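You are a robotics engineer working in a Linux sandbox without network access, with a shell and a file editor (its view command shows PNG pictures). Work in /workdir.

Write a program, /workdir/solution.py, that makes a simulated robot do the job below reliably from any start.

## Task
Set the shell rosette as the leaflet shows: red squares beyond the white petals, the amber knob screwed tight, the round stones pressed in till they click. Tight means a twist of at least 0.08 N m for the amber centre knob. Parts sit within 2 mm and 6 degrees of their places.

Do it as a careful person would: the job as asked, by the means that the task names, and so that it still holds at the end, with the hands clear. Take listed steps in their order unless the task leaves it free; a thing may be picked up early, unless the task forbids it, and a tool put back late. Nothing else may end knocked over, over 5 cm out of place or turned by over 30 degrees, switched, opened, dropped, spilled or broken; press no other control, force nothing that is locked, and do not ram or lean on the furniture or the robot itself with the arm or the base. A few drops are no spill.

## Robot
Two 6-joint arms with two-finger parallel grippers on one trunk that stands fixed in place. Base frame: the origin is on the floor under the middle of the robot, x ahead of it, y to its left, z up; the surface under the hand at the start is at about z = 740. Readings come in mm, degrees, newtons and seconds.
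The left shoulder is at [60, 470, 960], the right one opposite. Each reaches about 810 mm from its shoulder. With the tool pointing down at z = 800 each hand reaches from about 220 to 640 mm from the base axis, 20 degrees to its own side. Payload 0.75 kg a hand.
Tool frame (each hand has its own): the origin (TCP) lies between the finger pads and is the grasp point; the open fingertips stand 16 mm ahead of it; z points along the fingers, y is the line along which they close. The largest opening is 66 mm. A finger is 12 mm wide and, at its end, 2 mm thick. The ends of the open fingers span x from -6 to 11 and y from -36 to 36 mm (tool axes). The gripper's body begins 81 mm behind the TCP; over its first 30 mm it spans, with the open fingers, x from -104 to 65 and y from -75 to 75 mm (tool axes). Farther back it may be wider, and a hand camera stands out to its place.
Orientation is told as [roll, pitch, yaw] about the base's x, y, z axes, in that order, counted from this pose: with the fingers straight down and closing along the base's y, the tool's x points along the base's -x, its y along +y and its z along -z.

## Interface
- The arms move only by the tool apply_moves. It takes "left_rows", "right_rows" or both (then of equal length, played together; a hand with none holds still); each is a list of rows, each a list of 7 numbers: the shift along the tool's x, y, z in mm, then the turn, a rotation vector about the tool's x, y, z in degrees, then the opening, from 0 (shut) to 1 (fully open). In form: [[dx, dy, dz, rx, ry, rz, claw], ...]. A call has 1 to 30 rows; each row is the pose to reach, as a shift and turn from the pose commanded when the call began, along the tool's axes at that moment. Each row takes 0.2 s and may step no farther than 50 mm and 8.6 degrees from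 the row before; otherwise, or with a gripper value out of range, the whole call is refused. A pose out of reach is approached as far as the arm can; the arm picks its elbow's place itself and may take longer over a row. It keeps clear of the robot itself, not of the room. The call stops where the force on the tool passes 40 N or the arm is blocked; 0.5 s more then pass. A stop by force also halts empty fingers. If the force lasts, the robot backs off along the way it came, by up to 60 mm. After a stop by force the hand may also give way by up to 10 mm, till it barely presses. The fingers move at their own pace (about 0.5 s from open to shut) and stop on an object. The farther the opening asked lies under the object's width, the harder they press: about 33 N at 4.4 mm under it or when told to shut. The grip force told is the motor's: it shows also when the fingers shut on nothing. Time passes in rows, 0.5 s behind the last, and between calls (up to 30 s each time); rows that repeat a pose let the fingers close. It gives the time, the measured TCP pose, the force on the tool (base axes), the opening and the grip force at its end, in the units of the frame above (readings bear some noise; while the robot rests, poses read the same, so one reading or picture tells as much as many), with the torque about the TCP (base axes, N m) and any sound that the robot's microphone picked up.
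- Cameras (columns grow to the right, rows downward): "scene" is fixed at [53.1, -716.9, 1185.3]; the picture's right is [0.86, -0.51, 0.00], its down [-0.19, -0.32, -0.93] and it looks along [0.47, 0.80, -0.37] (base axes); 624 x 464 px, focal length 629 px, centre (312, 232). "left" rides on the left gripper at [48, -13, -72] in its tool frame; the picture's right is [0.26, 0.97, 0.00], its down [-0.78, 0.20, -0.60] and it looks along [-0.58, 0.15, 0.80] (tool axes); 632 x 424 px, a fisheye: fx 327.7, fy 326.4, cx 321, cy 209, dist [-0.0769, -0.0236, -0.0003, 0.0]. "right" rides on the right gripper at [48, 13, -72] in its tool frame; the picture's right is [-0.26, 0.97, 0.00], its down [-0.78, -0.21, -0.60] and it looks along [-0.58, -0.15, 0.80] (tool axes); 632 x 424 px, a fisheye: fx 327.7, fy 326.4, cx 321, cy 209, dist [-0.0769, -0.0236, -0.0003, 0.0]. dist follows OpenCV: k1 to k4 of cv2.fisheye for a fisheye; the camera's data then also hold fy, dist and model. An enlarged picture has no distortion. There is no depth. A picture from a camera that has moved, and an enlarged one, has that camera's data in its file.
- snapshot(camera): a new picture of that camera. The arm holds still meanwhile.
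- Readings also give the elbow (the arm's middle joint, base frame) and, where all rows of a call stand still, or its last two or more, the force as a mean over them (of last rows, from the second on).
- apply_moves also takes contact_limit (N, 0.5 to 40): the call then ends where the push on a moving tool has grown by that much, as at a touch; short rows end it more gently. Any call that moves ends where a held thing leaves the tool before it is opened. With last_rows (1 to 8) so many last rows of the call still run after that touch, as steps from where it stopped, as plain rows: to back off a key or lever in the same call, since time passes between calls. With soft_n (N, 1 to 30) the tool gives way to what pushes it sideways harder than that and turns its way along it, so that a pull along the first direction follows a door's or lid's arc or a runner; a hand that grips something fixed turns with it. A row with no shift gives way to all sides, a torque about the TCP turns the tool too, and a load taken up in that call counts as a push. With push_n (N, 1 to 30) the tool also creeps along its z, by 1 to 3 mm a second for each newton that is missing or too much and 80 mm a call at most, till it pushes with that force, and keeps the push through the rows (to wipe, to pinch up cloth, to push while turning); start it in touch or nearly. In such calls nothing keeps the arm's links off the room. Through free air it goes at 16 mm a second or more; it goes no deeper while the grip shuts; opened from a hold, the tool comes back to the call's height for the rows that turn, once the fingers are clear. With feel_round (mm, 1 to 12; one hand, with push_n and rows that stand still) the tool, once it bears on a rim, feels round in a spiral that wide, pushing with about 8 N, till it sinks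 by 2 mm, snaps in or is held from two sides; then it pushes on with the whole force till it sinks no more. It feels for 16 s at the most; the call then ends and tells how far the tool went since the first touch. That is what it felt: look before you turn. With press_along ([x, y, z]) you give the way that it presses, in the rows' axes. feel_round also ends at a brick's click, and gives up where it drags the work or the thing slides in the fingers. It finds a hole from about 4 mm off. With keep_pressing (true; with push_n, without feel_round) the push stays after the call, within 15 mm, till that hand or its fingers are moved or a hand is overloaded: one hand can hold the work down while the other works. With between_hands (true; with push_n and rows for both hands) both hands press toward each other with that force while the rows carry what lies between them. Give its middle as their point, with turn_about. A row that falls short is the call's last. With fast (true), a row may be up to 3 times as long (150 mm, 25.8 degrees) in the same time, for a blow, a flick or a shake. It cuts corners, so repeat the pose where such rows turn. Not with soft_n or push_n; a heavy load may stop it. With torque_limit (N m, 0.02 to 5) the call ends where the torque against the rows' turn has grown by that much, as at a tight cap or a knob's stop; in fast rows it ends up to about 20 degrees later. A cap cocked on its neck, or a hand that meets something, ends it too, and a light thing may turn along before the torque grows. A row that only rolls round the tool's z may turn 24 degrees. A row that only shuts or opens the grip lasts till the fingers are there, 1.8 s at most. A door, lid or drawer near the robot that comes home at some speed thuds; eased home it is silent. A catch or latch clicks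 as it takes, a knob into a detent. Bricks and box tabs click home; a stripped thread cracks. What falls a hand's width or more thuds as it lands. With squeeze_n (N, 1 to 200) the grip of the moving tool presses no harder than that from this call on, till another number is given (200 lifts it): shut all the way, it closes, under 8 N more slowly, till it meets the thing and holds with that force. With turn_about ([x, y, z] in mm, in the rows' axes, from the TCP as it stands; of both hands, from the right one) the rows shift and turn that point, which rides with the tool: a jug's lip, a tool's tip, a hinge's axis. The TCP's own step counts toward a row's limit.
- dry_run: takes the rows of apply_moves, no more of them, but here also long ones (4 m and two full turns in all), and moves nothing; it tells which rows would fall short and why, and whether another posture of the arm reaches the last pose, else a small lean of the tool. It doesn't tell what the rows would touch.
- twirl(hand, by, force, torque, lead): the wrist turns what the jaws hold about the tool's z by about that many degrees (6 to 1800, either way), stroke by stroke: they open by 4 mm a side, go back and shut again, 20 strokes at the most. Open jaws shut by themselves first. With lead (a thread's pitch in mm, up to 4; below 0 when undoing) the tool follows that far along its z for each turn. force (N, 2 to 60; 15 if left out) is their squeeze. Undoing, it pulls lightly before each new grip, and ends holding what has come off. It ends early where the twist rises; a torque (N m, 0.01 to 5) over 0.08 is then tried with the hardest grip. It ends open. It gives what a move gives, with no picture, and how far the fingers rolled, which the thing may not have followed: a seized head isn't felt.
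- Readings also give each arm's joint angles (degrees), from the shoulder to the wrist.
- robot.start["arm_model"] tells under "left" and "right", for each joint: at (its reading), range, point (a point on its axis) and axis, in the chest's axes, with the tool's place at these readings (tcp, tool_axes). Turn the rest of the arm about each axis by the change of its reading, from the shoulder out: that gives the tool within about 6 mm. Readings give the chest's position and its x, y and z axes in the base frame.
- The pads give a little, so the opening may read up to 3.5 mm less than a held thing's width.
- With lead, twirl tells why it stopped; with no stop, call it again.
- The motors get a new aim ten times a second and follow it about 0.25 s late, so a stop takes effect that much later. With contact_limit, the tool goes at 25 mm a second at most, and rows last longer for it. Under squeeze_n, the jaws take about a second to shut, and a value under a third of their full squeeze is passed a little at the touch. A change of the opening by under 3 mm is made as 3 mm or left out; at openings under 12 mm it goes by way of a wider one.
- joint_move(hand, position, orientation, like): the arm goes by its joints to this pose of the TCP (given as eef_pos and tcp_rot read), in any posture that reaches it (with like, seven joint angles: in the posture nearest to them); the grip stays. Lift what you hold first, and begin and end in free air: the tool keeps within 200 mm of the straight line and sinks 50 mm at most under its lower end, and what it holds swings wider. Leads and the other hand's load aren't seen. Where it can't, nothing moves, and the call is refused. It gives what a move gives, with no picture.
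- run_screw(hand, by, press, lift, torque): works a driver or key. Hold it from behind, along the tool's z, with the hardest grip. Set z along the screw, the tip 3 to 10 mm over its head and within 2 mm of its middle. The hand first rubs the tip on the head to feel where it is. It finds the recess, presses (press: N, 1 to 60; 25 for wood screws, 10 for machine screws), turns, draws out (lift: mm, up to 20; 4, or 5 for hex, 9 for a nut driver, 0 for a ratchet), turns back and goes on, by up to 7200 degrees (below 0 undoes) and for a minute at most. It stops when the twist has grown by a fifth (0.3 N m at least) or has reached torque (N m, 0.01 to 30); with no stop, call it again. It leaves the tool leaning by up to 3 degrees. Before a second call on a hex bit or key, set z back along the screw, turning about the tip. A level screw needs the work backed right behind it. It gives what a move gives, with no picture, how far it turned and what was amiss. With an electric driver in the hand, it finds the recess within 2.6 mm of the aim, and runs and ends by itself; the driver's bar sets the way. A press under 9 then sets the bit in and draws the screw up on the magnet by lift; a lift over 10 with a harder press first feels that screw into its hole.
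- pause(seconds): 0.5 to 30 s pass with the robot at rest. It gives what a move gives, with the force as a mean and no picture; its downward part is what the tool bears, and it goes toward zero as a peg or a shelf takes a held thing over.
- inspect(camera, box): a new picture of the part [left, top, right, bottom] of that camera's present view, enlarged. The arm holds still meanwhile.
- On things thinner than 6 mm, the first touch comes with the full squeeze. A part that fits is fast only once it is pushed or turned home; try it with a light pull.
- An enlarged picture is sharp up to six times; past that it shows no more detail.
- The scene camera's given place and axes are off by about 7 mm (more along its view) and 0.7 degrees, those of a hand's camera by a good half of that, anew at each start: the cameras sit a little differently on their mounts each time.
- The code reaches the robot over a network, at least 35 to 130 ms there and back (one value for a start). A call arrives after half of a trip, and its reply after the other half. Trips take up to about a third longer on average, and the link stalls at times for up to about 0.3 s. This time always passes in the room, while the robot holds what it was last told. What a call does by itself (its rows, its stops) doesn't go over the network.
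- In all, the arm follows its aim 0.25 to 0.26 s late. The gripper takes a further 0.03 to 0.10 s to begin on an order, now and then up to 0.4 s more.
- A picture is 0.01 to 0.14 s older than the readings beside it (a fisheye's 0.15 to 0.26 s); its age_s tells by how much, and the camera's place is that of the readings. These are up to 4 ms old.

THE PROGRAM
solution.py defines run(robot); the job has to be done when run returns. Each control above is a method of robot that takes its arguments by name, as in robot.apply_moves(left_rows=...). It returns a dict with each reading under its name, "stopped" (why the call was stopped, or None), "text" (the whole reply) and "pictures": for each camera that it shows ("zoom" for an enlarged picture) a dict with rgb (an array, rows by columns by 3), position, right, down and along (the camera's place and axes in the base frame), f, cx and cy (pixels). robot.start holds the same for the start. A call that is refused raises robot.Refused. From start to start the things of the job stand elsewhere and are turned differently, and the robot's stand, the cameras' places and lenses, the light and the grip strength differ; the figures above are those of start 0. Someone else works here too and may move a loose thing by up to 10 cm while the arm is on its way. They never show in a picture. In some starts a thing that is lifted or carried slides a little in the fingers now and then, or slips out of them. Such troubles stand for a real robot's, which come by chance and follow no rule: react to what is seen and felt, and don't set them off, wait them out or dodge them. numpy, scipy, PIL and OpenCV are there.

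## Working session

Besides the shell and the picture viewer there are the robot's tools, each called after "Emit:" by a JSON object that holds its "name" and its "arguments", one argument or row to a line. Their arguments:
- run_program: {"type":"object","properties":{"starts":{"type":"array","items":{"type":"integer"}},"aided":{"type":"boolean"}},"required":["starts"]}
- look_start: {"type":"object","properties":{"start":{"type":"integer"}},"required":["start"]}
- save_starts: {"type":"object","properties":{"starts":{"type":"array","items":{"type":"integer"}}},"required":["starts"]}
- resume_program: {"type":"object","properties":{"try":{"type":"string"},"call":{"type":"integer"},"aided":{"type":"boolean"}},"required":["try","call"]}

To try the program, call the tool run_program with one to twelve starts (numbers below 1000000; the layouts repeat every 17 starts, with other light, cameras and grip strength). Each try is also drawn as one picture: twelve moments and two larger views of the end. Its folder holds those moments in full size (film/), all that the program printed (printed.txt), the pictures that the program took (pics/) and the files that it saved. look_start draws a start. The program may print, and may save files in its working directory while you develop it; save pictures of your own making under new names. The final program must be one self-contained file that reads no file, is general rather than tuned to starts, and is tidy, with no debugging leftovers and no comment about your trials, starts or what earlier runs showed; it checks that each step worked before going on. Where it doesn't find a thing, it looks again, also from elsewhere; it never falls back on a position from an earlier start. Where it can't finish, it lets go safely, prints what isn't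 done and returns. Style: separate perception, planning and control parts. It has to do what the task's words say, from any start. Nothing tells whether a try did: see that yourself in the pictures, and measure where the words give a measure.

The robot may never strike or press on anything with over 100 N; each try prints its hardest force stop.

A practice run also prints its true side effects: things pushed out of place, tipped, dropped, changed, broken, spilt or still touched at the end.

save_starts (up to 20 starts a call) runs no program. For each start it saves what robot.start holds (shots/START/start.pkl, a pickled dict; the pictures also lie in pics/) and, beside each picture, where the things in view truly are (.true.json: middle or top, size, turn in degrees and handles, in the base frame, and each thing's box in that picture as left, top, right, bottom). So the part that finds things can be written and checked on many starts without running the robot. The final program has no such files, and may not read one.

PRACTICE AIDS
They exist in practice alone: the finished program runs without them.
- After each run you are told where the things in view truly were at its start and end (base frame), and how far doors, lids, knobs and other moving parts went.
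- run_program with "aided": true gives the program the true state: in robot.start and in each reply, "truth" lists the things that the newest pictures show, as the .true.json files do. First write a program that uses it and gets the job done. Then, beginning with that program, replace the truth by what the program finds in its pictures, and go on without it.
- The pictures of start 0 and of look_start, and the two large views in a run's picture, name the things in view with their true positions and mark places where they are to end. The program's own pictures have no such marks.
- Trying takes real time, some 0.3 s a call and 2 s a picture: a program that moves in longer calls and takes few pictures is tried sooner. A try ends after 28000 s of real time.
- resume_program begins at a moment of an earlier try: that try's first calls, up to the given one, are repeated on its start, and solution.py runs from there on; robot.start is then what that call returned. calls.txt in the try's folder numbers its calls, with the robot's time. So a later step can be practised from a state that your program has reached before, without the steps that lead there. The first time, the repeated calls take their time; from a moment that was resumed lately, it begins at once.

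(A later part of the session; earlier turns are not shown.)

```bash
cd /workdir; cat src/g_scout.py src/h_hands.py
```

```text
from f_control import *
# ======================================================================================
# Looking about: moves made for the sake of a picture
# ======================================================================================


class Scout:
    """Carries the hand cameras about and keeps the picture of the bench up to date."""

    def __init__(self, arms, bench):
        self.arms, self.bench = arms, bench
        self.active = None

    def travel(self, arm, joints, margin):
        """Takes an arm to a posture, after the other one has made room; False if it was stopped."""
        if self.active not in (arm, None):
            self.park(self.active)
        self.active = arm
        for pace in (40, 20, 20):
            if (arm.adrift() or not arm.synced) and self.bench.room(arm.pose(), arm.points()) > 5:
                trace("sync", arm.synced, arm.aim - arm.read())
                arm.sync()
            if arm.follow(route(self.bench, arm, joints, arm.points(), margin), pace if arm.load is None else 20):
                if not arm.adrift():
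                    return True
            elif arm.load is None:
                arm.glide(shifted(arm.pose(), 25 * EZ))
            else:
                break
        return False

    def park(self, arm):
        self.active = arm
        home = frame(tool_axes(-10 * arm.side), [290, 480 * arm.side, 930])
        self.travel(arm, arm.joints_for(home), 50)
        self.active = None

    def nearest_arm(self, place):
        return min(self.arms, key=lambda arm: norm(place - arm.kinematics.shoulder) - 60 * (arm is self.active))

    def face(self, arm, target, distances, margin, wish=lambda joints, lines: 6 * lines[:, 2], least_steep=0.5):
        """Goes to the best viewpoint on a target; wish(joints, lines) adds to their costs."""
        joints, lines, costs = viewpoints(self.bench, arm, target, distances, margin, least_steep)
        if not len(joints):
            return False
        if arm.load is None:
            arm.opening = FULL_GAP
        return self.travel(arm, joints[np.argmin(costs + wish(joints, lines))], min(margin, 60))

    def trace_rims(self, view, guess, extra=()):
        """The plaque's pose in a camera's frame, near a guess, or None. Extra parts may hide some rims."""
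        bodies = [put(part.seat, part.shape.corners) for part in self.bench.parts if part.seat is not None]
        covers = [put(guess, np.c_[body[:, :2], np.maximum(body[:, 2], 0)]) for body in bodies]
        local = trace_plaque(view, guess, covers + [put(inv(view.pose), body) for body in extra])
        upright = local is not None and angle_between((view.pose @ local)[:3, 2], EZ) < (4 if self.bench.charted else 12)
        return local if upright else None

    def sight_plaque(self, arm, sure, extra=()):
        """A picture of the plaque from where the arm is, and its pose in that camera (or None)."""
        guess = self.bench.plaque
        if sure:
            view = arm.look(put(guess, RIM), 20)
            local = self.trace_rims(view, inv(view.pose) @ guess, extra)
            if local is not None:
                return view, local
        view = arm.look()
        scales = (1,) if sure or self.bench.charted else (0.9, 0.95, 1, 1.05, 1.1)
        for reach in (40, 140):
            local = search_plaque(view, inv(view.pose) @ guess, reach, range(-30, 30, 3), scales)
            if local is not None:
                rough = view.pose @ local
                close = arm.look(put(rough, RIM), 25)
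                local = search_plaque(close, inv(close.pose) @ rough, 15, (-2, 0, 2), (0.97, 1, 1.03))
                local = None if local is None else self.trace_rims(close, local, extra)
                if local is not None:
                    return close, local
        return view, None

    def calibrate_arms(self):
        """Looks at the plaque from many sides with each arm, and fits the arms' errors to that."""
        sightings, views, bench = [], [], self.bench
        for arm in self.arms:
            arm.sync()
            self.park(arm)
        for arm in self.arms:
            visited, own = [], []

            def wish(joints, lines):
                novelty = np.min([norm((joints - q) * [3, 2, 2, 1.5, 1.5, 0.6]) for q in visited or [999]], 0)
                return -novelty / 15 if own else 8 * lines[:, 2] - np.minimum(novelty, 80) / 15

            while len(own) < 10 and len(visited) < 20:
                distances, margin = ([170, 220], 50) if own else ([280], 90)
                self.face(arm, bench.plaque[:3, 3], distances, margin, wish, 0.65)
                visited.append(arm.joints())
                view, local = self.sight_plaque(arm, len(own) >= 2)
                if local is not None:
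                    own.append(view)
                    sightings.append((arm, view.read, local))
                    calibrate(self.arms, sightings)
                    view.refresh()
                    bench.plaque = flat_pose(view.pose @ local, RIM_Z)
            if len(own) < 5:
                raise GiveUp(f"the {arm.name} hand's camera doesn't find the plaque")
            for view in own:
                view.refresh()
            arm.mat = mat_colour(own, bench.plaque)
            edges = []
            self.face(arm, bench.plaque[:3, 3] + [-90, 140 * arm.side, -25], [170], 40, lambda _, lines: lines[:, 2])
            for gap in (12, 40, FULL_GAP):
                arm.grip(gap)
                edges.append(finger_edges(arm.look(put(arm.pose(), [[0, y * (gap / 2 + 8), 5] for y in (-1, 1)]))))
            arm.finger_edges = [np.vstack(values) for values in zip(*edges)]
            misfit = calibrate(self.arms, sightings)
            trace("calibrated", arm.name, len(own), len(visited), misfit, arm.errors)
            for x, y in (-170, 50), (-130, 240), (40, 280):
                if self.face(arm, np.r_[bench.plaque[:2, 3] + [x, y * arm.side], MAT_Z], [270], 70):
                    views.append(arm.look())
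            views += own
        for view in views:
            view.refresh()
        bench.plaque = flat_pose(own[-1].pose @ sightings[-1][2], RIM_Z)
        return views

    def survey(self):
        """Calibrates the arms, and finds the plaque, the mat, the leaflet and the parts."""
        views, bench = self.calibrate_arms(), self.bench
        places, tints = chart(views)
        bench.mat, bench.mat_half = find_mat(places, tints, bench.plaque)
        bench.leaflet, bench.leaflet_half = find_leaflet(places, tints, bench.mat, bench.mat_half)
        bench.home, bench.charted = bench.plaque[:3, 3].copy(), True
        self.take_stock([view for view in views if view.focal < 300], False)

    def take_stock(self, views, on_plaque=True):
        """Adds the parts that these pictures show and that aren't known yet."""
        bench, groups = self.bench, []
        spots = [spot for view in views for spot in spot_parts(view, bench.plaque)]
        for colour, place, worth in sorted(spots, key=lambda spot: -spot[2]):
            known = [part for part in bench.parts + bench.phantoms if part.colour == colour]
            if (bench.off_leaflet(place) < 0 or bench.off_mat(place) > 160 or not on_plaque and bench.off_plaque(place) < 0
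                    or any(norm(part.place - place) < 20 for part in known)):
                continue
            group = next((g for g in groups if g[0].colour == colour and norm(g[0].place - place) < 22), None)
            if group is None:
                groups.append([Part(colour, place), worth])
            else:
                group[1] += worth
        for part, _ in sorted(groups, key=lambda group: -group[1]):
            if len(bench.loose(part.colour)) < len(bench.free_seats(part.colour)):
                bench.parts.append(part)
                trace("stock", part.colour, part.place, _)

    def search(self, colour):
        """Looks all over the bench for a missing part, first where it was lost."""
        bench = self.bench
        lost = bench.lost.get(colour, bench.plaque[:3, 3])
        x, y = grid([-150, 0, 130], [-320, -160, 0, 160, 320])
        spots = sorted(put(bench.mat, np.c_[x, y, 0 * x]), key=lambda spot: norm(spot - lost))
        for spot in [lost, *spots]:
            arm = self.nearest_arm(spot)
            if self.face(arm, spot, [230, 270], 60):
                self.take_stock([arm.look()])
            if bench.loose(colour):
                return
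        bench.phantoms = []
        raise Setback(f"the next {colour} {SHAPES[colour].name} is nowhere to be seen")

    def check_plaque(self, view, extra=()):
        """The plaque's pose as one picture has it; the bench is brought up to date."""
        guess = inv(view.pose) @ self.bench.plaque
        local = self.trace_rims(view, guess, extra)
        if local is None:
            guess = search_plaque(view, guess, 16, range(-12, 13, 3), (1,))
            local = None if guess is None else self.trace_rims(view, guess, extra)
        if local is None:
            raise Setback("the plaque isn't where it was seen")
        trace("plaque", offset(self.bench.plaque, view.pose @ local))
        self.bench.move_plaque(flat_pose(view.pose @ local, RIM_Z))
        return view.pose @ local

    def find_plaque(self, arm):
        """Looks for the plaque from above, wherever it may have got to; gives the picture and its pose there."""
        bench, used = self.bench, []

        def wish(joints, lines):
            return 5 * lines[:, 2] - np.minimum(np.min([norm(joints - q) for q in used or [999]], 0), 60) / 15

        for distance in (190, 240, 280, 280):
            self.face(arm, bench.plaque[:3, 3], [distance], distance / 4, wish)
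            used.append(arm.joints())
            view, local = self.sight_plaque(arm, len(used) == 1)
            if local is not None:
                seen = max(view.pose @ local @ frame(about(2, np.array([0, 60, -60, 120, -120, 180]))),
                           key=lambda pose: sum(shows_colour(view, part.colour, pose @ part.seat)
                                                for part in bench.parts if part.seat is not None))
                pose = flat_pose(seen, RIM_Z)
                trace("found plaque", offset(bench.plaque, pose))
                if norm((pose - bench.plaque)[:3, 3]) > 15:
                    bench.home += (pose - bench.plaque)[:3, 3]
                bench.move_plaque(pose)
                return view, seen
        raise Setback("the plaque is nowhere to be seen")

    def measure(self, part):
        """Finds out from close by how a loose part lies; False if it has to stay a guess, or unknown."""
        bench, arm = self.bench, self.nearest_arm(part.place)
        part.pose, views, used = None, [], []

        def wish(joints, lines):
            slant = np.abs(angle_between(lines, -EZ) - 38) / 6
            novelty = np.min([angle_between(lines, line) for line in used] or [90], 0)
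            before = np.array([part.place - share * lines for share in (25, 45, 70)])
            clear = np.minimum(bench.off_ground(before), bench.off_parts(before, part)).min(0)
            return slant - np.minimum(novelty, 60) / 12 + 3 * (clear < 8) + part.tries * np.sin(part.tries * joints[:, 5])

        for _ in range(4):
            if not self.face(arm, part.place, [135, 170], 14, wish):
                break
            views.insert(0, arm.look(part.place + CUBE * (part.shape.radius + 4), 4))
            used.append(unit(part.place - views[0].pose[:3, 3]))
            patch = colour_patch(views[0], part.colour, part.place, 35)
            if patch is None:
                trace("measure: no patch")
                if len(views) == 1 and len(used) > 1:
                    bench.lose(part)
                    raise Setback(f"{part} isn't where it was seen")
                views = []
                continue
            pose, share, lead = locate_part(views[:3], part.colour, part.place, bench.levels(part.place),
                                            bench.floor(part.place))
            trace("measure", part.colour, len(views), share, lead, *(() if pose is None else (pose[:3, 3], pose[2, :3], part.shape.lean(pose))))
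            if share < 0.45:
                if part.pose is None:
                    part.place = views[0].on_level(patch.mean(0), part.place[2])
                views = views[:int(share > 0.3)]
                continue
            part.lies_at(pose)
            if len(views) > 2 or lead > 0.12 and (len(views) > 1 or part.shape.lean(pose) < 4):
                return True
        return False
from g_scout import *
# ======================================================================================
# Handling: picking, putting down, seating, screwing, pressing and dragging
# ======================================================================================


class Hands:
    """Carries out single moves, and checks each of them."""

    HOVER, STROKE, TIGHT = 24.0, 156.0, 0.19
    DITHER = np.array([0, 0, 1, 1, 1, 1])[:, None] * about(2, 90.0 * np.arange(6))[..., 0]

    def __init__(self, scout):
        self.scout, self.bench = scout, scout.bench

    def hover(self, arm, tool):
        """Goes to a place just above a tool pose."""
        goal = shifted(tool, self.HOVER * EZ)
        if arm.load is None:
            arm.opening = FULL_GAP
        if not self.scout.travel(arm, arm.joints_for(goal), 16) or norm(arm.miss(goal)) > 15:
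            raise Setback("the arm was stopped on its way")

    def rise(self, arm):
        return arm.glide(shifted(arm.pose(), self.HOVER * EZ))

    def close_on(self, arm, tool, width, spare=SPARE):
        """Comes down round a thing and grips it."""
        arm.opening = width + spare
        arm.glide(shifted(tool, 12 * EZ))
        arm.settle(shifted(tool, 12 * EZ), 1.8, 6, tries=2)
        arm.settle(tool, 0.9, 1.4)
        if norm(arm.miss(tool)) > 3.5:
            raise Setback("the fingers don't get down round their aim")
        arm.grip(0)
        trace("shut", arm.gap(), width, arm.miss(tool))
        if not max(width - 5.5, 1.5) < arm.gap() < width + 2.5:
            raise Setback("the fingers didn't close as they should")

    def let_go(self, arm, spare=SPARE):
        """Opens the fingers a little, and takes them clear."""
        arm.grip(arm.gap() + 1.5 + spare)
        if arm.load is not None:
            arm.load.part.held, arm.load = False, None
        self.rise(arm)

    def pick(self, move):
        arm, part = move.arm, move.part
        self.hover(arm, part.pose @ move.grasp)
        view = arm.look(part.place + CUBE * part.shape.radius, 4)
        pose, share = refit_part(view, part.colour, part.pose, np.diag([0.02, 0.02, 0.3, 4, 4, 0.02]),
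                                 self.bench.floor(part.place))
        trace("pick refit", offset(part.pose, pose), share)
        if share < 0.35 or part.shape.apart(part.pose, pose) > 6:
            raise Setback(f"{part} doesn't lie as it was seen")
        part.lies_at(frame(part.pose[:3, :3], pose[:3, 3]) if part.shape.folds > 4 else pose)
        self.close_on(arm, part.pose @ move.grasp, move.width)
        move.grasp = inv(part.pose) @ arm.pose()
        move.grasp[:3, 3] += move.grasp[:3, 1] * centring(part.shape, move.grasp)
        arm.load, part.held = move, True
        if not self.rise(arm):
            raise Setback(f"{part} slipped from the fingers")

    def look_at_load(self, move, points=np.zeros((0, 3))):
        """A picture of the held part, and the part's corners; its place in the fingers is brought up to date."""
        arm, part = move.arm, move.part
        view = arm.look(np.vstack([put(arm.pose() @ inv(move.grasp), part.shape.corners), points]), 12)
        guess, axes = view.tool @ inv(move.grasp), np.kron(np.eye(2), view.tool[:3, :3])
        pose, share = refit_part(view, part.colour, guess, axes @ np.diag([0.02, 0.5, 0.05, 2, 0.01, 1]) @ axes.T)
        if part.shape.folds > 4:
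            pose = pose @ frame(about(2, rotvec(inv(pose) @ guess)[2]))
        trace("in hand", axes.T @ offset(guess, pose), share)
        if share > 0.35:
            move.grasp = inv(pose) @ view.tool
        elif move.seat is not None:
            raise Setback(f"{part} sits badly in the fingers")
        return view, put(pose, part.shape.corners)

    def put_down(self, move):
        arm, part = move.arm, move.part
        self.hover(arm, move.drop)
        self.look_at_load(move)
        lowest = min(put(move.drop @ inv(move.grasp), part.shape.corners)[:, 2].min(),
                     put(move.drop, hand_points(move.width))[:, 2].min())
        tool = shifted(move.drop, (MAT_Z - lowest) * EZ)
        arm.glide(shifted(tool, 4 * EZ), 6)
        for _ in range(2):
            if arm.miss(tool)[2] > 1.2:
                arm.lower(arm.miss(tool)[2] + 1)
        trace("down", arm.miss(tool))
        part.place, part.pose = put(arm.pose() @ inv(move.grasp), part.shape.middle), None
        self.let_go(arm)

    def insert(self, move):
        """Brings the held part into its setting, or the knob on its stud, and keeps hold of it."""
        arm, part, bench = move.arm, move.part, self.bench
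        entry = STUD_HEIGHT if part.shape is KNOB else RIM_HEIGHT
        self.hover(arm, bench.plaque @ move.seat @ move.grasp)
        for aside in self.DITHER:
            view, body = self.look_at_load(move, put(bench.plaque @ move.seat, CUBE * [42, 42, 0]))
            plaque = self.scout.check_plaque(view, [body])
            tool = frame((bench.plaque @ move.seat)[:3, :3], (plaque @ move.seat)[:3, 3] + aside) @ move.grasp
            if not np.isfinite(grasp_costs(bench, arm, part, tool[None], move.width - 4, -3.5, 8)[0]):
                raise Setback(f"{part} can't be set as it is held")
            if arm.miss(tool)[2] > entry + 9:
                arm.glide(shifted(tool, (entry + 5) * EZ))
            arm.settle(shifted(tool, (entry - 1.5) * EZ), 0.6, 3, rise=5.5)
            arm.lower(arm.miss(tool)[2] - entry + RIM_HEIGHT + 2)
            trace("lowered", arm.miss(tool), arm.value("ft_force")[2], tool)
            if arm.miss(tool)[2] > entry - 2.5:
                arm.push(np.r_[np.clip(-1.3 * arm.miss(tool)[:2], -2, 2), -4])
                trace("pushed", arm.miss(tool), arm.value("ft_force")[2], tool)
            if arm.gap() < move.width - 6:
                raise Setback(f"{part} slipped from the fingers")
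            if arm.miss(tool)[2] < entry - 1.1:
                return
            arm.glide(shifted(tool, (entry + 6) * EZ))
        raise Setback(f"{part} doesn't go in")

    def set_stone(self, move):
        arm, part = move.arm, move.part
        clicks = arm.link.clicks
        self.insert(move)
        part.seat, part.fast, part.presses = move.seat, part.shape is ROUND and arm.link.clicks > clicks, 0
        part.lies_at(self.bench.plaque @ part.seat)
        self.let_go(arm, SPARE - 4)

    def check_stone(self, part, view):
        """Makes sure that a stone sits in its setting; one that doesn't counts as loose again."""
        if not sits_well(view, part.colour, self.scout.check_plaque(view) @ part.seat):
            part.seat, part.pose, part.fast = None, None, False
            raise Setback(f"{part} doesn't sit in its setting")

    def press(self, move):
        """Presses on a stone with the shut fingertips: a round one till it clicks, others lightly home."""
        arm, part = move.arm, move.part
        self.hover(arm, part.pose @ move.grasp)
        self.check_stone(part, arm.look(put(part.pose, CUBE * [42, 42, 8]), 4))
        clicks, snaps = arm.link.clicks, part.shape is ROUND
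        part.presses += 1
        arm.grip(0)
        for aside in self.DITHER[part.presses::2]:
            tool = shifted(part.pose @ move.grasp, 1.5 * aside)
            arm.glide(shifted(tool, 7 * EZ))
            arm.settle(tool, 1.0, 3.5, rise=6)
            arm.lower(arm.miss(tool)[2] + 1)
            trace("touch", arm.miss(tool), arm.value("ft_force")[2], tool)
            for force in (10, 16, 20 + 2 * part.presses) if snaps else (5,):
                free = arm.push(-force * EZ)
                trace("press", force, arm.miss(tool), arm.value("ft_force")[2], tool)
                part.fast = arm.link.clicks > clicks if snaps else arm.miss(tool)[2] < 1.8
                if part.fast or not free or norm(arm.miss(tool)[:2]) > 5:
                    break
            if part.fast:
                break
            arm.push(0 * EZ)
        self.rise(arm)
        if not part.fast:
            if part.presses > 1 and not snaps:
                part.seat, part.pose = None, None
            raise Setback(f"{part} doesn't go home")

    def start_knob(self, move):
        """Puts the knob on its stud and gives it its first turn."""
        arm, twins = move.arm, move.seat @ KNOB.twins
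        rolls = arm.joints_for(self.bench.plaque @ twins @ move.grasp)[:, 5]
        move.seat = twins[np.abs(rolls + self.STROKE - 10).argmin()]
        self.insert(move)
        move.part.seat = move.seat
        move.part.lies_at(self.bench.plaque @ move.seat)
        self.turn_knob(arm, self.STROKE)

    def twist(self, arm):
        """The torque against screwing in, with the wrist's own friction (about 0.05 N m) in it."""
        return arm.value("moment")[2]

    def turn_knob(self, arm, roll, force=5.5):
        """One stroke; bearing down keeps the plaque from turning along. True if the twist has ended it."""
        arm.push(-force * EZ)
        for angle in np.linspace(arm.joints()[5], roll, 4)[1:]:
            stiff = not arm.roll(angle, torque_limit=0.15 if roll > 0 else 0.6) or self.twist(arm) > self.TIGHT
            trace("stroke", arm.joints()[5], self.twist(arm) * 1000, arm.gap(), arm.value("ft_force"), arm.value("eef_pos"))
            if stiff:
                break
        arm.push(0 * EZ)
        self.let_go(arm)
        return stiff

    def take_knob(self, arm, knob, roll):
        """Grips the knob on its stud with the wrist at an angle; gives how high it still stands."""
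        self.hover(arm, knob_grip(self.bench, arm, roll))
        view = arm.look(put(self.bench.plaque, CUBE * [48, 48, 8]), 4)
        height = knob_height(view, self.scout.check_plaque(view))
        if height is None:
            self.bench.lose(knob)
            raise Setback("the knob doesn't stand on its stud")
        self.close_on(arm, knob_grip(self.bench, arm, roll), KNOB_WIDTH)
        return height

    def tighten(self, arm):
        """Turns the gripped knob on in small steps; True once it has borne the full twist."""
        arm.push(-9 * EZ)
        start, hits = arm.joints()[5], 0
        for step in range(1, 12):
            if not arm.roll(start + 3 * step):
                break
            hits += self.twist(arm) > self.TIGHT
            trace("tighten", arm.joints()[5], self.twist(arm) * 1000, arm.gap())
            if hits == 2:
                break
        arm.push(0 * EZ)
        self.let_go(arm)
        return hits == 2

    def screw(self, arm, knob):
        """Screws the knob down, stroke by stroke, and tightens it."""
        for _ in range(12):
            height = self.take_knob(arm, knob, -self.STROKE)
            if self.turn_knob(arm, self.STROKE, 8 if height < 2.2 else 5.5):
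                height = self.take_knob(arm, knob, 0)
                if self.tighten(arm):
                    if height < 2.8:
                        knob.fast = True
                        return
                    self.take_knob(arm, knob, self.STROKE)
                    self.turn_knob(arm, -self.STROKE)
        raise Setback("the knob doesn't come tight")

    def drag(self, move, shift):
        """Slides the plaque over the mat, by its knob or its stud."""
        arm, bench = move.arm, self.bench
        self.hover(arm, bench.plaque @ move.grasp)
        self.scout.check_plaque(arm.look(put(bench.plaque, CUBE * [55, 55, 0]), 4))
        tool = bench.plaque @ move.grasp
        self.close_on(arm, tool, move.width, SPARE - 3)
        before = arm.miss(tool)
        goal = shifted(tool, before * [1, 1, 0] + shift)
        if arm.glide(goal) and norm(arm.miss(goal)[:2]) > 3:
            arm.glide(shifted(goal, np.clip(-arm.miss(goal), -15, 15) * [1, 1, 0]))
        arm.push(0 * EZ)
        trace("dragged", arm.miss(shifted(tool, shift)), arm.gap(), arm.value("ft_force"))
        bench.move_plaque(shifted(bench.plaque, (arm.miss(tool) - before) * [1, 1, 0]))
        self.let_go(arm, SPARE - 3)
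        arm.grip(FULL_GAP)
        self.scout.check_plaque(arm.look(put(bench.plaque, CUBE * [55, 55, 0]), 4))

    def stand_clear(self, arm):
        """After a setback: frees the hand, and puts down what it still holds."""
        move = arm.load
        if move is not None and arm.gap() < move.width - 7:
            move.part.place = put(arm.pose(), TIP)
            move.part.place[2] = MAT_Z
            self.bench.lose(move.part)
            arm.load = move = None
        low = self.bench.room(arm.pose(), arm.points()) < 10
        if move is None:
            if low:
                self.let_go(arm, SPARE - 4)
            return
        if low:
            self.rise(arm)
        self.scout.find_plaque(arm)
        move.seat, move.drop = None, plan_drop(self.bench, move)
        if move.drop is None:
            raise GiveUp("there is no room to put a part down")
        self.put_down(move)
```

```bash
cd /workdir; cat src/i_job.py src/a_geometry.py src/b_models.py
```

```text
from h_hands import *
# ======================================================================================
# The job: what comes next
# ======================================================================================


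class Job:
    """Works through the leaflet's steps, one move at a time, on what is known of the bench."""

    TEAMS = {"amber": ("amber", "white", "pink"), "white": ("white", "pink"), "pink": ("pink",),
             "teal": ("teal",), "red": ("red", "blue"), "blue": ("blue",)}
    MOST_STEPS, MOST_SETBACKS = 200, 45

    def __init__(self, robot):
        link = Link(robot)
        self.arms, self.bench = [Arm(link, name) for name in ("left", "right")], Bench()
        self.scout = Scout(self.arms, self.bench)
        self.hands = Hands(self.scout)
        self.done = False

    def unfastened(self, most_presses=99):
        return [part for part in self.bench.parts if part.seat is not None and not part.fast and part.presses < most_presses]

    def work(self):
        setbacks, shaken = 0, False
        for _ in range(self.MOST_STEPS):
            try:
                if shaken:
                    self.recover()
                    shaken = False
                self.step()
            except Setback as setback:
                print(f"Setback: {setback}.")
                trace("SETBACK", setback)
                setbacks, shaken = setbacks + 1, True
            if self.done or setbacks > self.MOST_SETBACKS:
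                return

    def recover(self):
        if self.scout.active is not None:
            self.hands.stand_clear(self.scout.active)
        self.scout.find_plaque(self.scout.nearest_arm(self.bench.plaque[:3, 3]))

    def step(self):
        bench = self.bench
        colours = [colour for colour in SHAPES if bench.free_seats(colour)]
        checkpoint(self.scout)
        if self.unfastened(4):
            self.fasten(self.unfastened(4)[0])
        elif colours:
            part = min(bench.loose(colours[0]), key=self.effort, default=None)
            if part is None:
                self.scout.search(colours[0])
            elif self.in_reach([part] if part.stranded else [p for p in bench.loose(*self.TEAMS[part.colour]) if not p.stranded]):
                self.carry(part, bench.free_seats(part.colour))
        elif norm(bench.home - bench.plaque[:3, 3]) < 20 or not self.slide(bench.home - bench.plaque[:3, 3]):
            self.look_over()

    def effort(self, part):
        """Parts that have given trouble come last, and those lying close to the hand first."""
        hand = (self.scout.active or self.arms[0]).pose()[:3, 3]
        return 300 * part.tries + norm(part.place - hand) * (not part.stranded)

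    def in_reach(self, parts):
        """True if the plaque lies well for these parts; else one move is made to get it there."""
        bench = self.bench
        shift = plan_station(bench, self.arms, parts)
        if not shift.any():
            return True
        trace("station", shift)
        in_the_way = [part for part in bench.loose() if part.tries < 3 and bench.off_plaque(part.place) > 0
                      and swept_distance(bench, shift, part.place) < part.shape.radius + 4]
        if in_the_way:
            self.carry(min(in_the_way, key=self.effort), [], shift)
            return False
        return not self.slide(shift)

    def slide(self, shift):
        """Drags the plaque by a shift, or by as much of it as one arm can; False if none can."""
        knob = next((part for part in self.bench.parts if part.seat is not None and part.shape is KNOB), None)
        for share in (1, 0.8, 0.6, 0.4):
            move = plan_drag(self.bench, self.arms, share * shift, knob)
            if move is not None and share * norm(shift) > 5:
                trace("==== drag", share * shift, move.arm.name, angle_between(move.grasp[:3, 2], -EZ))
                self.hands.drag(move, share * shift)
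                return True
        return False

    def carry(self, part, seats, swept=np.zeros(3)):
        """Takes a part to one of some seats or a stage nearer to it; without seats, out of the way."""
        bench = self.bench
        trace("====", part.colour, part.place, part.tries, len(seats))
        part.tries += 1
        sure = self.scout.measure(part)
        if part.pose is None:
            part.doubts += 1
            if part.doubts > 1:
                bench.lose(part)
                bench.phantoms.append(part)
            raise Setback(f"it isn't clear how {part} lies")
        part.doubts = 0
        move = plan_move(bench, self.arms, part, seats, swept) if sure and part.tries % 6 else None
        if move is None and sure and seats and not part.stranded:
            part.stranded = True
            return
        move = move or plan_move(bench, self.arms, part, [], swept, roughly=True)
        if move is None:
            neighbours = [other for other in bench.loose() if other is not part and other.tries <= part.tries
                          and norm(other.place - part.place) < 60]
            if not neighbours:
                raise Setback(f"there is no way to grip {part}")
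            return self.carry(min(neighbours, key=lambda other: norm(other.place - part.place)), [])
        trace("plan", move.arm.name, move.seat is not None, "tilt", angle_between((part.pose @ move.grasp)[:3, 2], -EZ),
              angle_between((move.drop if move.seat is None else bench.plaque @ move.seat @ move.grasp)[:3, 2], -EZ))
        self.hands.pick(move)
        if move.seat is None:
            self.hands.put_down(move)
        elif part.shape is KNOB:
            self.hands.start_knob(move)
        else:
            self.hands.set_stone(move)

    def fasten(self, part):
        """Screws the knob tight, or presses a stone home."""
        if part.shape is KNOB:
            if self.in_reach([]):
                centre = self.bench.plaque[:3, 3]
                self.hands.screw(min(self.arms, key=lambda arm: norm(centre - arm.kinematics.shoulder)), part)
            return
        move = plan_press(self.bench, self.arms, part)
        if move is not None:
            trace("==== press", move.arm.name, angle_between(move.grasp[:3, 2], -EZ))
            self.hands.press(move)
        elif self.in_reach([]):
            part.presses += 1
            raise Setback(f"{part} can't be reached to press it")

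    def look_over(self):
        """The last look at the whole rosette; whatever seems amiss is checked from close by."""
        scout = self.scout
        view, plaque = scout.find_plaque(scout.nearest_arm(self.bench.plaque[:3, 3]))
        for part in self.bench.parts:
            if part.shape is not KNOB and not sits_well(view, part.colour, plaque @ part.seat):
                arm = scout.nearest_arm(part.place)
                scout.face(arm, part.place, [135, 170], 14)
                self.hands.check_stone(part, arm.look(put(part.pose, CUBE * [42, 42, 8]), 4))
        self.done = True

    def finish(self):
        """Lets go, takes the hands clear, and tells what is left to do."""
        for arm in sorted(self.arms, key=lambda arm: arm is not self.scout.active):
            try:
                self.hands.stand_clear(arm)
            except (Setback, GiveUp):
                self.hands.let_go(arm)
            self.scout.park(arm)
        missing = [f"{len(self.bench.free_seats(colour))} {colour} to set" for colour in SHAPES if self.bench.free_seats(colour)]
        missing += [f"{part} to fasten" for part in self.unfastened()]
        print("The rosette is set." if self.done and not missing else "Not done: " + (", ".join(missing) or "the last check") + ".")


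def run(robot):
    job = Job(robot)
    try:
        job.scout.survey()
        job.work()
    except (Setback, GiveUp) as reason:
        print(f"Stopping: {reason}.")
    finally:
        job.finish()
"""Sets the shell rosette: knob, petals, round stones and squares, in the leaflet's order.

Lengths are in mm and angles in degrees; poses are 4 x 4 matrices in the base frame.
"""
import itertools

import cv2
import numpy as np
from scipy import ndimage, optimize

# ======================================================================================
# Geometry
# ======================================================================================

EX, EY, EZ = np.eye(3)
DOWN = np.diag([-1.0, 1.0, -1.0])
CUBE = np.array(list(itertools.product((-1, 1), repeat=3)))


def rot(vector):
    """Rotation matrix of a rotation vector."""
    return cv2.Rodrigues(np.radians(np.asarray(vector, float)))[0]


def rotvec(matrix):
    return np.degrees(cv2.Rodrigues(np.ascontiguousarray(matrix[:3, :3]))[0].ravel())


def about(axis, angle):
    """Rotation matrices about the coordinate axis 0, 1 or 2, for one angle or many."""
    angle = np.radians(angle)
    i, j = (axis + 1) % 3, (axis + 2) % 3
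    matrix = np.zeros(np.shape(angle) + (3, 3))
    matrix[..., axis, axis] = 1
    matrix[..., i, i] = matrix[..., j, j] = np.cos(angle)
    matrix[..., j, i] = np.sin(angle)
    matrix[..., i, j] = -matrix[..., j, i]
    return matrix


def frame(rotation=np.eye(3), place=(0, 0, 0)):
    shape = np.broadcast_shapes(np.shape(rotation)[:-2], np.shape(place)[:-1])
    pose = np.zeros(shape + (4, 4))
    pose[..., :3, :3], pose[..., :3, 3], pose[..., 3, 3] = rotation, place, 1
    return pose


def inv(pose):
    back = np.swapaxes(pose[..., :3, :3], -1, -2)
    return frame(back, -(back @ pose[..., :3, 3:])[..., 0])


def put(pose, points):
    return np.asarray(points) @ pose[:3, :3].T + pose[:3, 3]


def shifted(pose, shift):
    return frame(pose[..., :3, :3], pose[..., :3, 3] + shift)


def nudged(pose, change):
    """The pose shifted by change[:3] and turned about its own origin by change[3:]."""
    return frame(rot(change[3:6]) @ pose[:3, :3], pose[:3, 3] + change[:3])


def offset(pose, goal):
    """The change that nudges the pose to the goal."""
    return np.r_[goal[:3, 3] - pose[:3, 3], rotvec(goal[:3, :3] @ pose[:3, :3].T)]


def norm(vector):
    return np.linalg.norm(vector, axis=-1)


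def unit(vector):
    return vector / (norm(vector)[..., None] + 1e-12)


def heading(vector):
    return np.degrees(np.arctan2(vector[..., 1], vector[..., 0]))


def angle_between(a, b):
    return np.degrees(np.arccos(np.clip((unit(a) * unit(b)).sum(-1), -1, 1)))


def wrapped(angle, period=360):
    return (angle + period / 2) % period - period / 2


def grid(*axes):
    """All combinations of the given values, one array for each axis."""
    return [values.ravel() for values in np.meshgrid(*axes, indexing="ij")]


class Kinematics:
    """Waist, shoulder, elbow, forearm roll, wrist pitch and wrist roll of one arm."""

    LOW = np.array([-170, -95, 8, -165, 12, -168.0])
    HIGH = np.array([170, 66, 165, 165, 121, 168.0])
    FLANGE = about(1, -90) @ DOWN

    def __init__(self, model, chest):
        points = np.array(model["point"]) + chest
        upper = points[3] - points[1]
        self.shoulder = points[1]
        self.upper, self.fore = norm(upper), norm(points[5] - points[3])
        self.hand = norm(np.array(model["tcp"]) + chest - points[5])
        self.crank = np.degrees(np.arctan2(norm(upper[:2]), upper[2])) - model["at"][1]

    def links(self, joints):
        """Elbow, wrist and the forearm's axes."""
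        q = np.moveaxis(np.asarray(joints), -1, 0)
        waist = about(2, q[0])
        elbow = self.shoulder + self.upper * (waist @ about(1, q[1] + self.crank))[..., 2]
        forearm = waist @ about(1, q[1] + q[2] - 90)
        return elbow, elbow + self.fore * forearm[..., 0], forearm

    def pose(self, joints):
        q = np.moveaxis(np.asarray(joints), -1, 0)
        _, wrist, forearm = self.links(joints)
        axes = forearm @ about(0, q[3]) @ about(1, q[4]) @ about(0, q[5]) @ self.FLANGE
        return frame(axes, wrist + self.hand * axes[..., 2])

    def joints(self, pose):
        wrist = pose[..., :3, 3] - self.hand * pose[..., :3, 2] - self.shoulder
        span = np.clip(norm(wrist), 60, self.upper + self.fore - 0.01)
        slope = np.arctan2(norm(wrist[..., :2]), wrist[..., 2])
        lift, drop = (np.arccos((a * a + span * span - b * b) / (2 * a * span))
                      for a, b in ((self.upper, self.fore), (self.fore, self.upper)))
        waist, shoulder = heading(wrist), np.degrees(slope - lift) - self.crank
        pitch = np.degrees(slope + drop)
        forearm = about(2, waist) @ about(1, pitch - 90)
        m = np.swapaxes(forearm, -1, -2) @ pose[..., :3, :3] @ self.FLANGE.T
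        hand = np.degrees([np.arctan2(m[..., 1, 0], -m[..., 2, 0]),
                           np.arccos(np.clip(m[..., 0, 0], -1, 1)),
                           np.arctan2(m[..., 0, 1], m[..., 0, 2])])
        return np.stack([waist, shoulder, pitch - shoulder, *hand], -1)

    def slopes(self, joints, point=np.zeros(3)):
        """How a point of the tool shifts and turns for a degree of each joint, one column each."""
        here, *moved = self.pose(joints + 0.01 * np.eye(7, 6, -1)) @ frame(place=point)
        return np.array([offset(here, pose) for pose in moved]).T / 0.01

    def slack(self, joints):
        """How far the joints are from their nearest limit; negative when out of reach."""
        room = np.minimum(joints - self.LOW, self.HIGH - joints).min(-1)
        return np.minimum(room, joints[..., 2] - self.crank - 16)
from a_geometry import *
# ======================================================================================
# The kit: shapes of the plaque and of the parts
# ======================================================================================

TABLE_Z, MAT_Z, RIM_Z = 740.0, 750.0, 775.0
RIM_HEIGHT, STUD_HEIGHT, PLAQUE_RADIUS, KNOB_WIDTH = 5.0, 9.0, 105.0, 27.84
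LEAFLET_HALF, LEAFLET_HEIGHT, LEAFLET_SLOPE = 210.0, 280.0, 70.0
ROUND_ORBIT, SQUARE_ORBIT = 76.0, 82.0
PETAL_RIM = [18.229, 43.967, 4.489, -1.246, -0.202, 0.361, -0.084, -0.075, 0.095, -0.012,
             -0.034, 0.027, -0.007, -0.015]


def supported(support, phi):
    """Points and normals of a convex outline in given directions, from its support function's series."""
    order = np.arange(len(support))
    normals = np.c_[np.cos(phi), np.sin(phi), 0 * phi]
    reach = np.cos(np.outer(phi, order)) @ support
    slide = -(np.sin(np.outer(phi, order)) * order) @ support
    return normals * reach[:, None] + np.cross(EZ, normals) * slide[:, None], normals


def outline(support, count):
    """The same at evenly spaced places."""
    phi = np.linspace(0, 2 * np.pi, 361)
    length = np.r_[0, np.cumsum(norm(np.diff(supported(support, phi)[0], axis=0)))]
    return supported(support, np.interp(np.linspace(0, length[-1], count, endpoint=False), length, phi))


def rim_edges():
    """Points and normals on the outer top edges of the 18 settings, in the plaque's frame."""
    normals = np.repeat(about(2, 45 + 90 * np.arange(4))[..., 0], 6, 0)
    along = np.tile(np.linspace(-7.5, 7.5, 6), 4)[:, None] * np.cross(EZ, normals)
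    shapes = [(30, *outline([12.96, ROUND_ORBIT], 28)), (0, *outline(PETAL_RIM, 40)),
              (0, SQUARE_ORBIT * EX + 11.49 * normals + along, normals)]
    turned = [[values @ about(2, first + 60 * k).T for values in shape]
              for first, *shape in shapes for k in range(6)]
    return [np.vstack(values) for values in zip(*turned)]


RIM, RIM_NORMALS = rim_edges()


def lofted(ring, layers, middle=0.0):
    """Corners of a body made of copies of one ring; a layer is a height, an inset and a scale."""
    points, normals = ring
    return np.vstack([(points - inset * normals - middle * EX) * scale + [middle, 0, height]
                      for height, inset, scale in layers])


def domed(bevel, wall, top, fullness, cap=1.0):
    """Layers of a bevelled wall with a dome on it."""
    dome = np.radians([8, 22, 38, 54, 70, 85])
    return [(0, bevel, 1), (bevel, 0, 1), (wall, 0, 1),
            *zip(wall + (top - wall) * np.sin(dome), 0 * dome, cap * np.cos(dome) ** fullness)]


def square_ring(half, corner):
    normals = about(2, np.add.outer(90 * np.arange(4), [0, 30, 60, 90]).ravel())[..., 0]
    centres = np.repeat(about(2, 45 + 90 * np.arange(4))[..., 0], 4, 0) * (half - corner) * 2 ** 0.5
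    return centres + corner * normals, normals


def petal_ring():
    phi = np.r_[np.arange(0, 91, 11.25), np.arange(96.5, 123, 6.5), 132, 146, 162]
    return supported(np.r_[PETAL_RIM[0] - 2.55, 0, PETAL_RIM[2:]], np.radians(np.r_[phi, 180, -phi[:0:-1]]))


class Shape:
    """A kind of part: a convex body standing on the origin, its symmetry and the ways it can rest."""

    def __init__(self, name, corners, folds, waist, flanks):
        self.name, self.corners, self.folds, self.waist = name, corners, folds, waist
        self.height = corners[:, 2].max()
        self.middle = np.array([0, 0, 0.45 * self.height])
        self.radius = norm(corners - self.middle).max()
        turn, slope = grid(np.arange(0, 360, 15), [-30, 0, 30, 60])
        self.normals = np.vstack([(about(2, turn) @ about(1, -slope))[..., 0], EZ, -EZ])
        self.levels = (self.normals @ corners.T).max(1)
        self.twins = frame(about(2, np.arange(folds) * 360 / folds))
        self.rests = np.array([self.resting(axes) for axes in
                               [np.eye(3), about(1, 180), *about(1, 90) @ about(2, -np.array(flanks))]])

    def resting(self, axes):
        """The pose with these axes that touches the level of the origin, with its middle above it."""
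        return frame(axes, np.r_[-(axes @ self.middle)[:2], -(self.corners @ axes[2]).min()])

    def distance(self, points):
        """About how far points in the part's frame lie outside it."""
        return (points @ self.normals.T - self.levels).max(-1)

    def lean(self, pose):
        """By how much a pose leans against the nearest way of resting."""
        ups = self.rests[:, 2, :3] @ self.twins[:, :3, :3]
        return angle_between(ups, pose[2, :3]).min()

    def upheld(self, pose):
        """The pose of a round part turned about its own axis till its y is level; others unchanged."""
        return pose @ frame(about(2, heading(pose[2, :3]))) if self.folds > 4 else pose

    def apart(self, pose, other):
        """How far the part's surface lies apart in two poses."""
        return self.distance(put(inv(pose) @ other, self.corners)).max()


STONE = domed(1.2, 10.7, 15, 0.7)
PETAL = Shape("petal", lofted(petal_ring(), STONE, -1), 1, 6.5, [-103, 103])
ROUND = Shape("round stone", lofted(outline([10.47], 32), STONE), 24, 6.5, [0])
SQUARE = Shape("square", lofted(square_ring(8.95, 2), STONE), 4, 6.5, [0])
KNOB = Shape("knob", lofted(outline([KNOB_WIDTH / 2], 32), domed(1.8, 19.3, 29.2, 1, 0.915)), 24, 11, [0])
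SHAPES = {"amber": KNOB, "white": PETAL, "pink": PETAL, "teal": ROUND, "red": SQUARE, "blue": SQUARE}


def seats(colour):
    """Poses in the plaque's frame that the parts of one colour are to end in."""
    shape = SHAPES[colour]
    orbit = {PETAL: PETAL_RIM[1], ROUND: ROUND_ORBIT, SQUARE: SQUARE_ORBIT, KNOB: 0}[shape]
    turns = {"amber": [0], "white": [0, 120, 240], "pink": [60, 180, 300], "teal": range(30, 360, 60),
             "red": [0, 120, 240], "blue": [60, 180, 300]}[colour]
    return frame(about(2, np.array(turns))) @ frame(about(2, 45 * (shape is SQUARE)), [orbit, 0, -RIM_HEIGHT])


def section(z, x_low, x_high, y_low, y_high):
    return np.array([[x, y, z] for x in (x_low, x_high) for y in (y_low, y_high)], float)


FULL_GAP, TIP = 66.0, np.array([3.5, 0, 16])
# One finger in the tool's frame, with y counted outward from half the opening.
FINGER_END = np.vstack([section(16, -1.46, 8.46, -0.16, 1.82), section(-20, -15.3, 17.4, 3.86, 3.86),
                        section(-20, -12, 14.9, 19.3, 19.3)])
FINGER_PIECES = [np.vstack([section(16.3, -1.9, 8.9, -0.5, 2.3), section(-28, -19, 20, 4.4, 24)]),
                 np.vstack([section(-28, -19, 20, 4.4, 24), section(-48, -25, 25, 5, 38)]),
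                 np.vstack([section(-48, -25, 25, 5, 38), section(-72, -25, 25, 5, 38)])]
FINGER_POINTS = np.array([[np.interp(z, [-48, 16], x), np.interp(z, [-48, 16], y), z]
                          for z in (16, 11, 4, -6, -22, -48)
                          for x in ([-25, -1.5], [0, 3.5], [25, 8.5]) for y in ([6, -0.2], [35, 1.9])])
HAND_POINTS = np.vstack([np.transpose(grid([-30, 35], [-75, -38, 0, 38, 75], [-81])),
                         np.transpose(grid([38, 66], [-28, 0, 28], [-60, -90])),
                         np.transpose(grid([-104, -70], [-25, 0, 25], [-81])),
                         np.transpose(grid([-115, 45], [-35, 35], [-125])),
                         np.transpose(grid([-40, 40], [-40, 40], [-210]))])


def hand_points(gap):
    """Points all over the hand, in the tool's frame; those of the fingers come first."""
    finger = FINGER_POINTS + EY * gap / 2
    return np.vstack([finger, finger * [1, -1, 1], HAND_POINTS])
```

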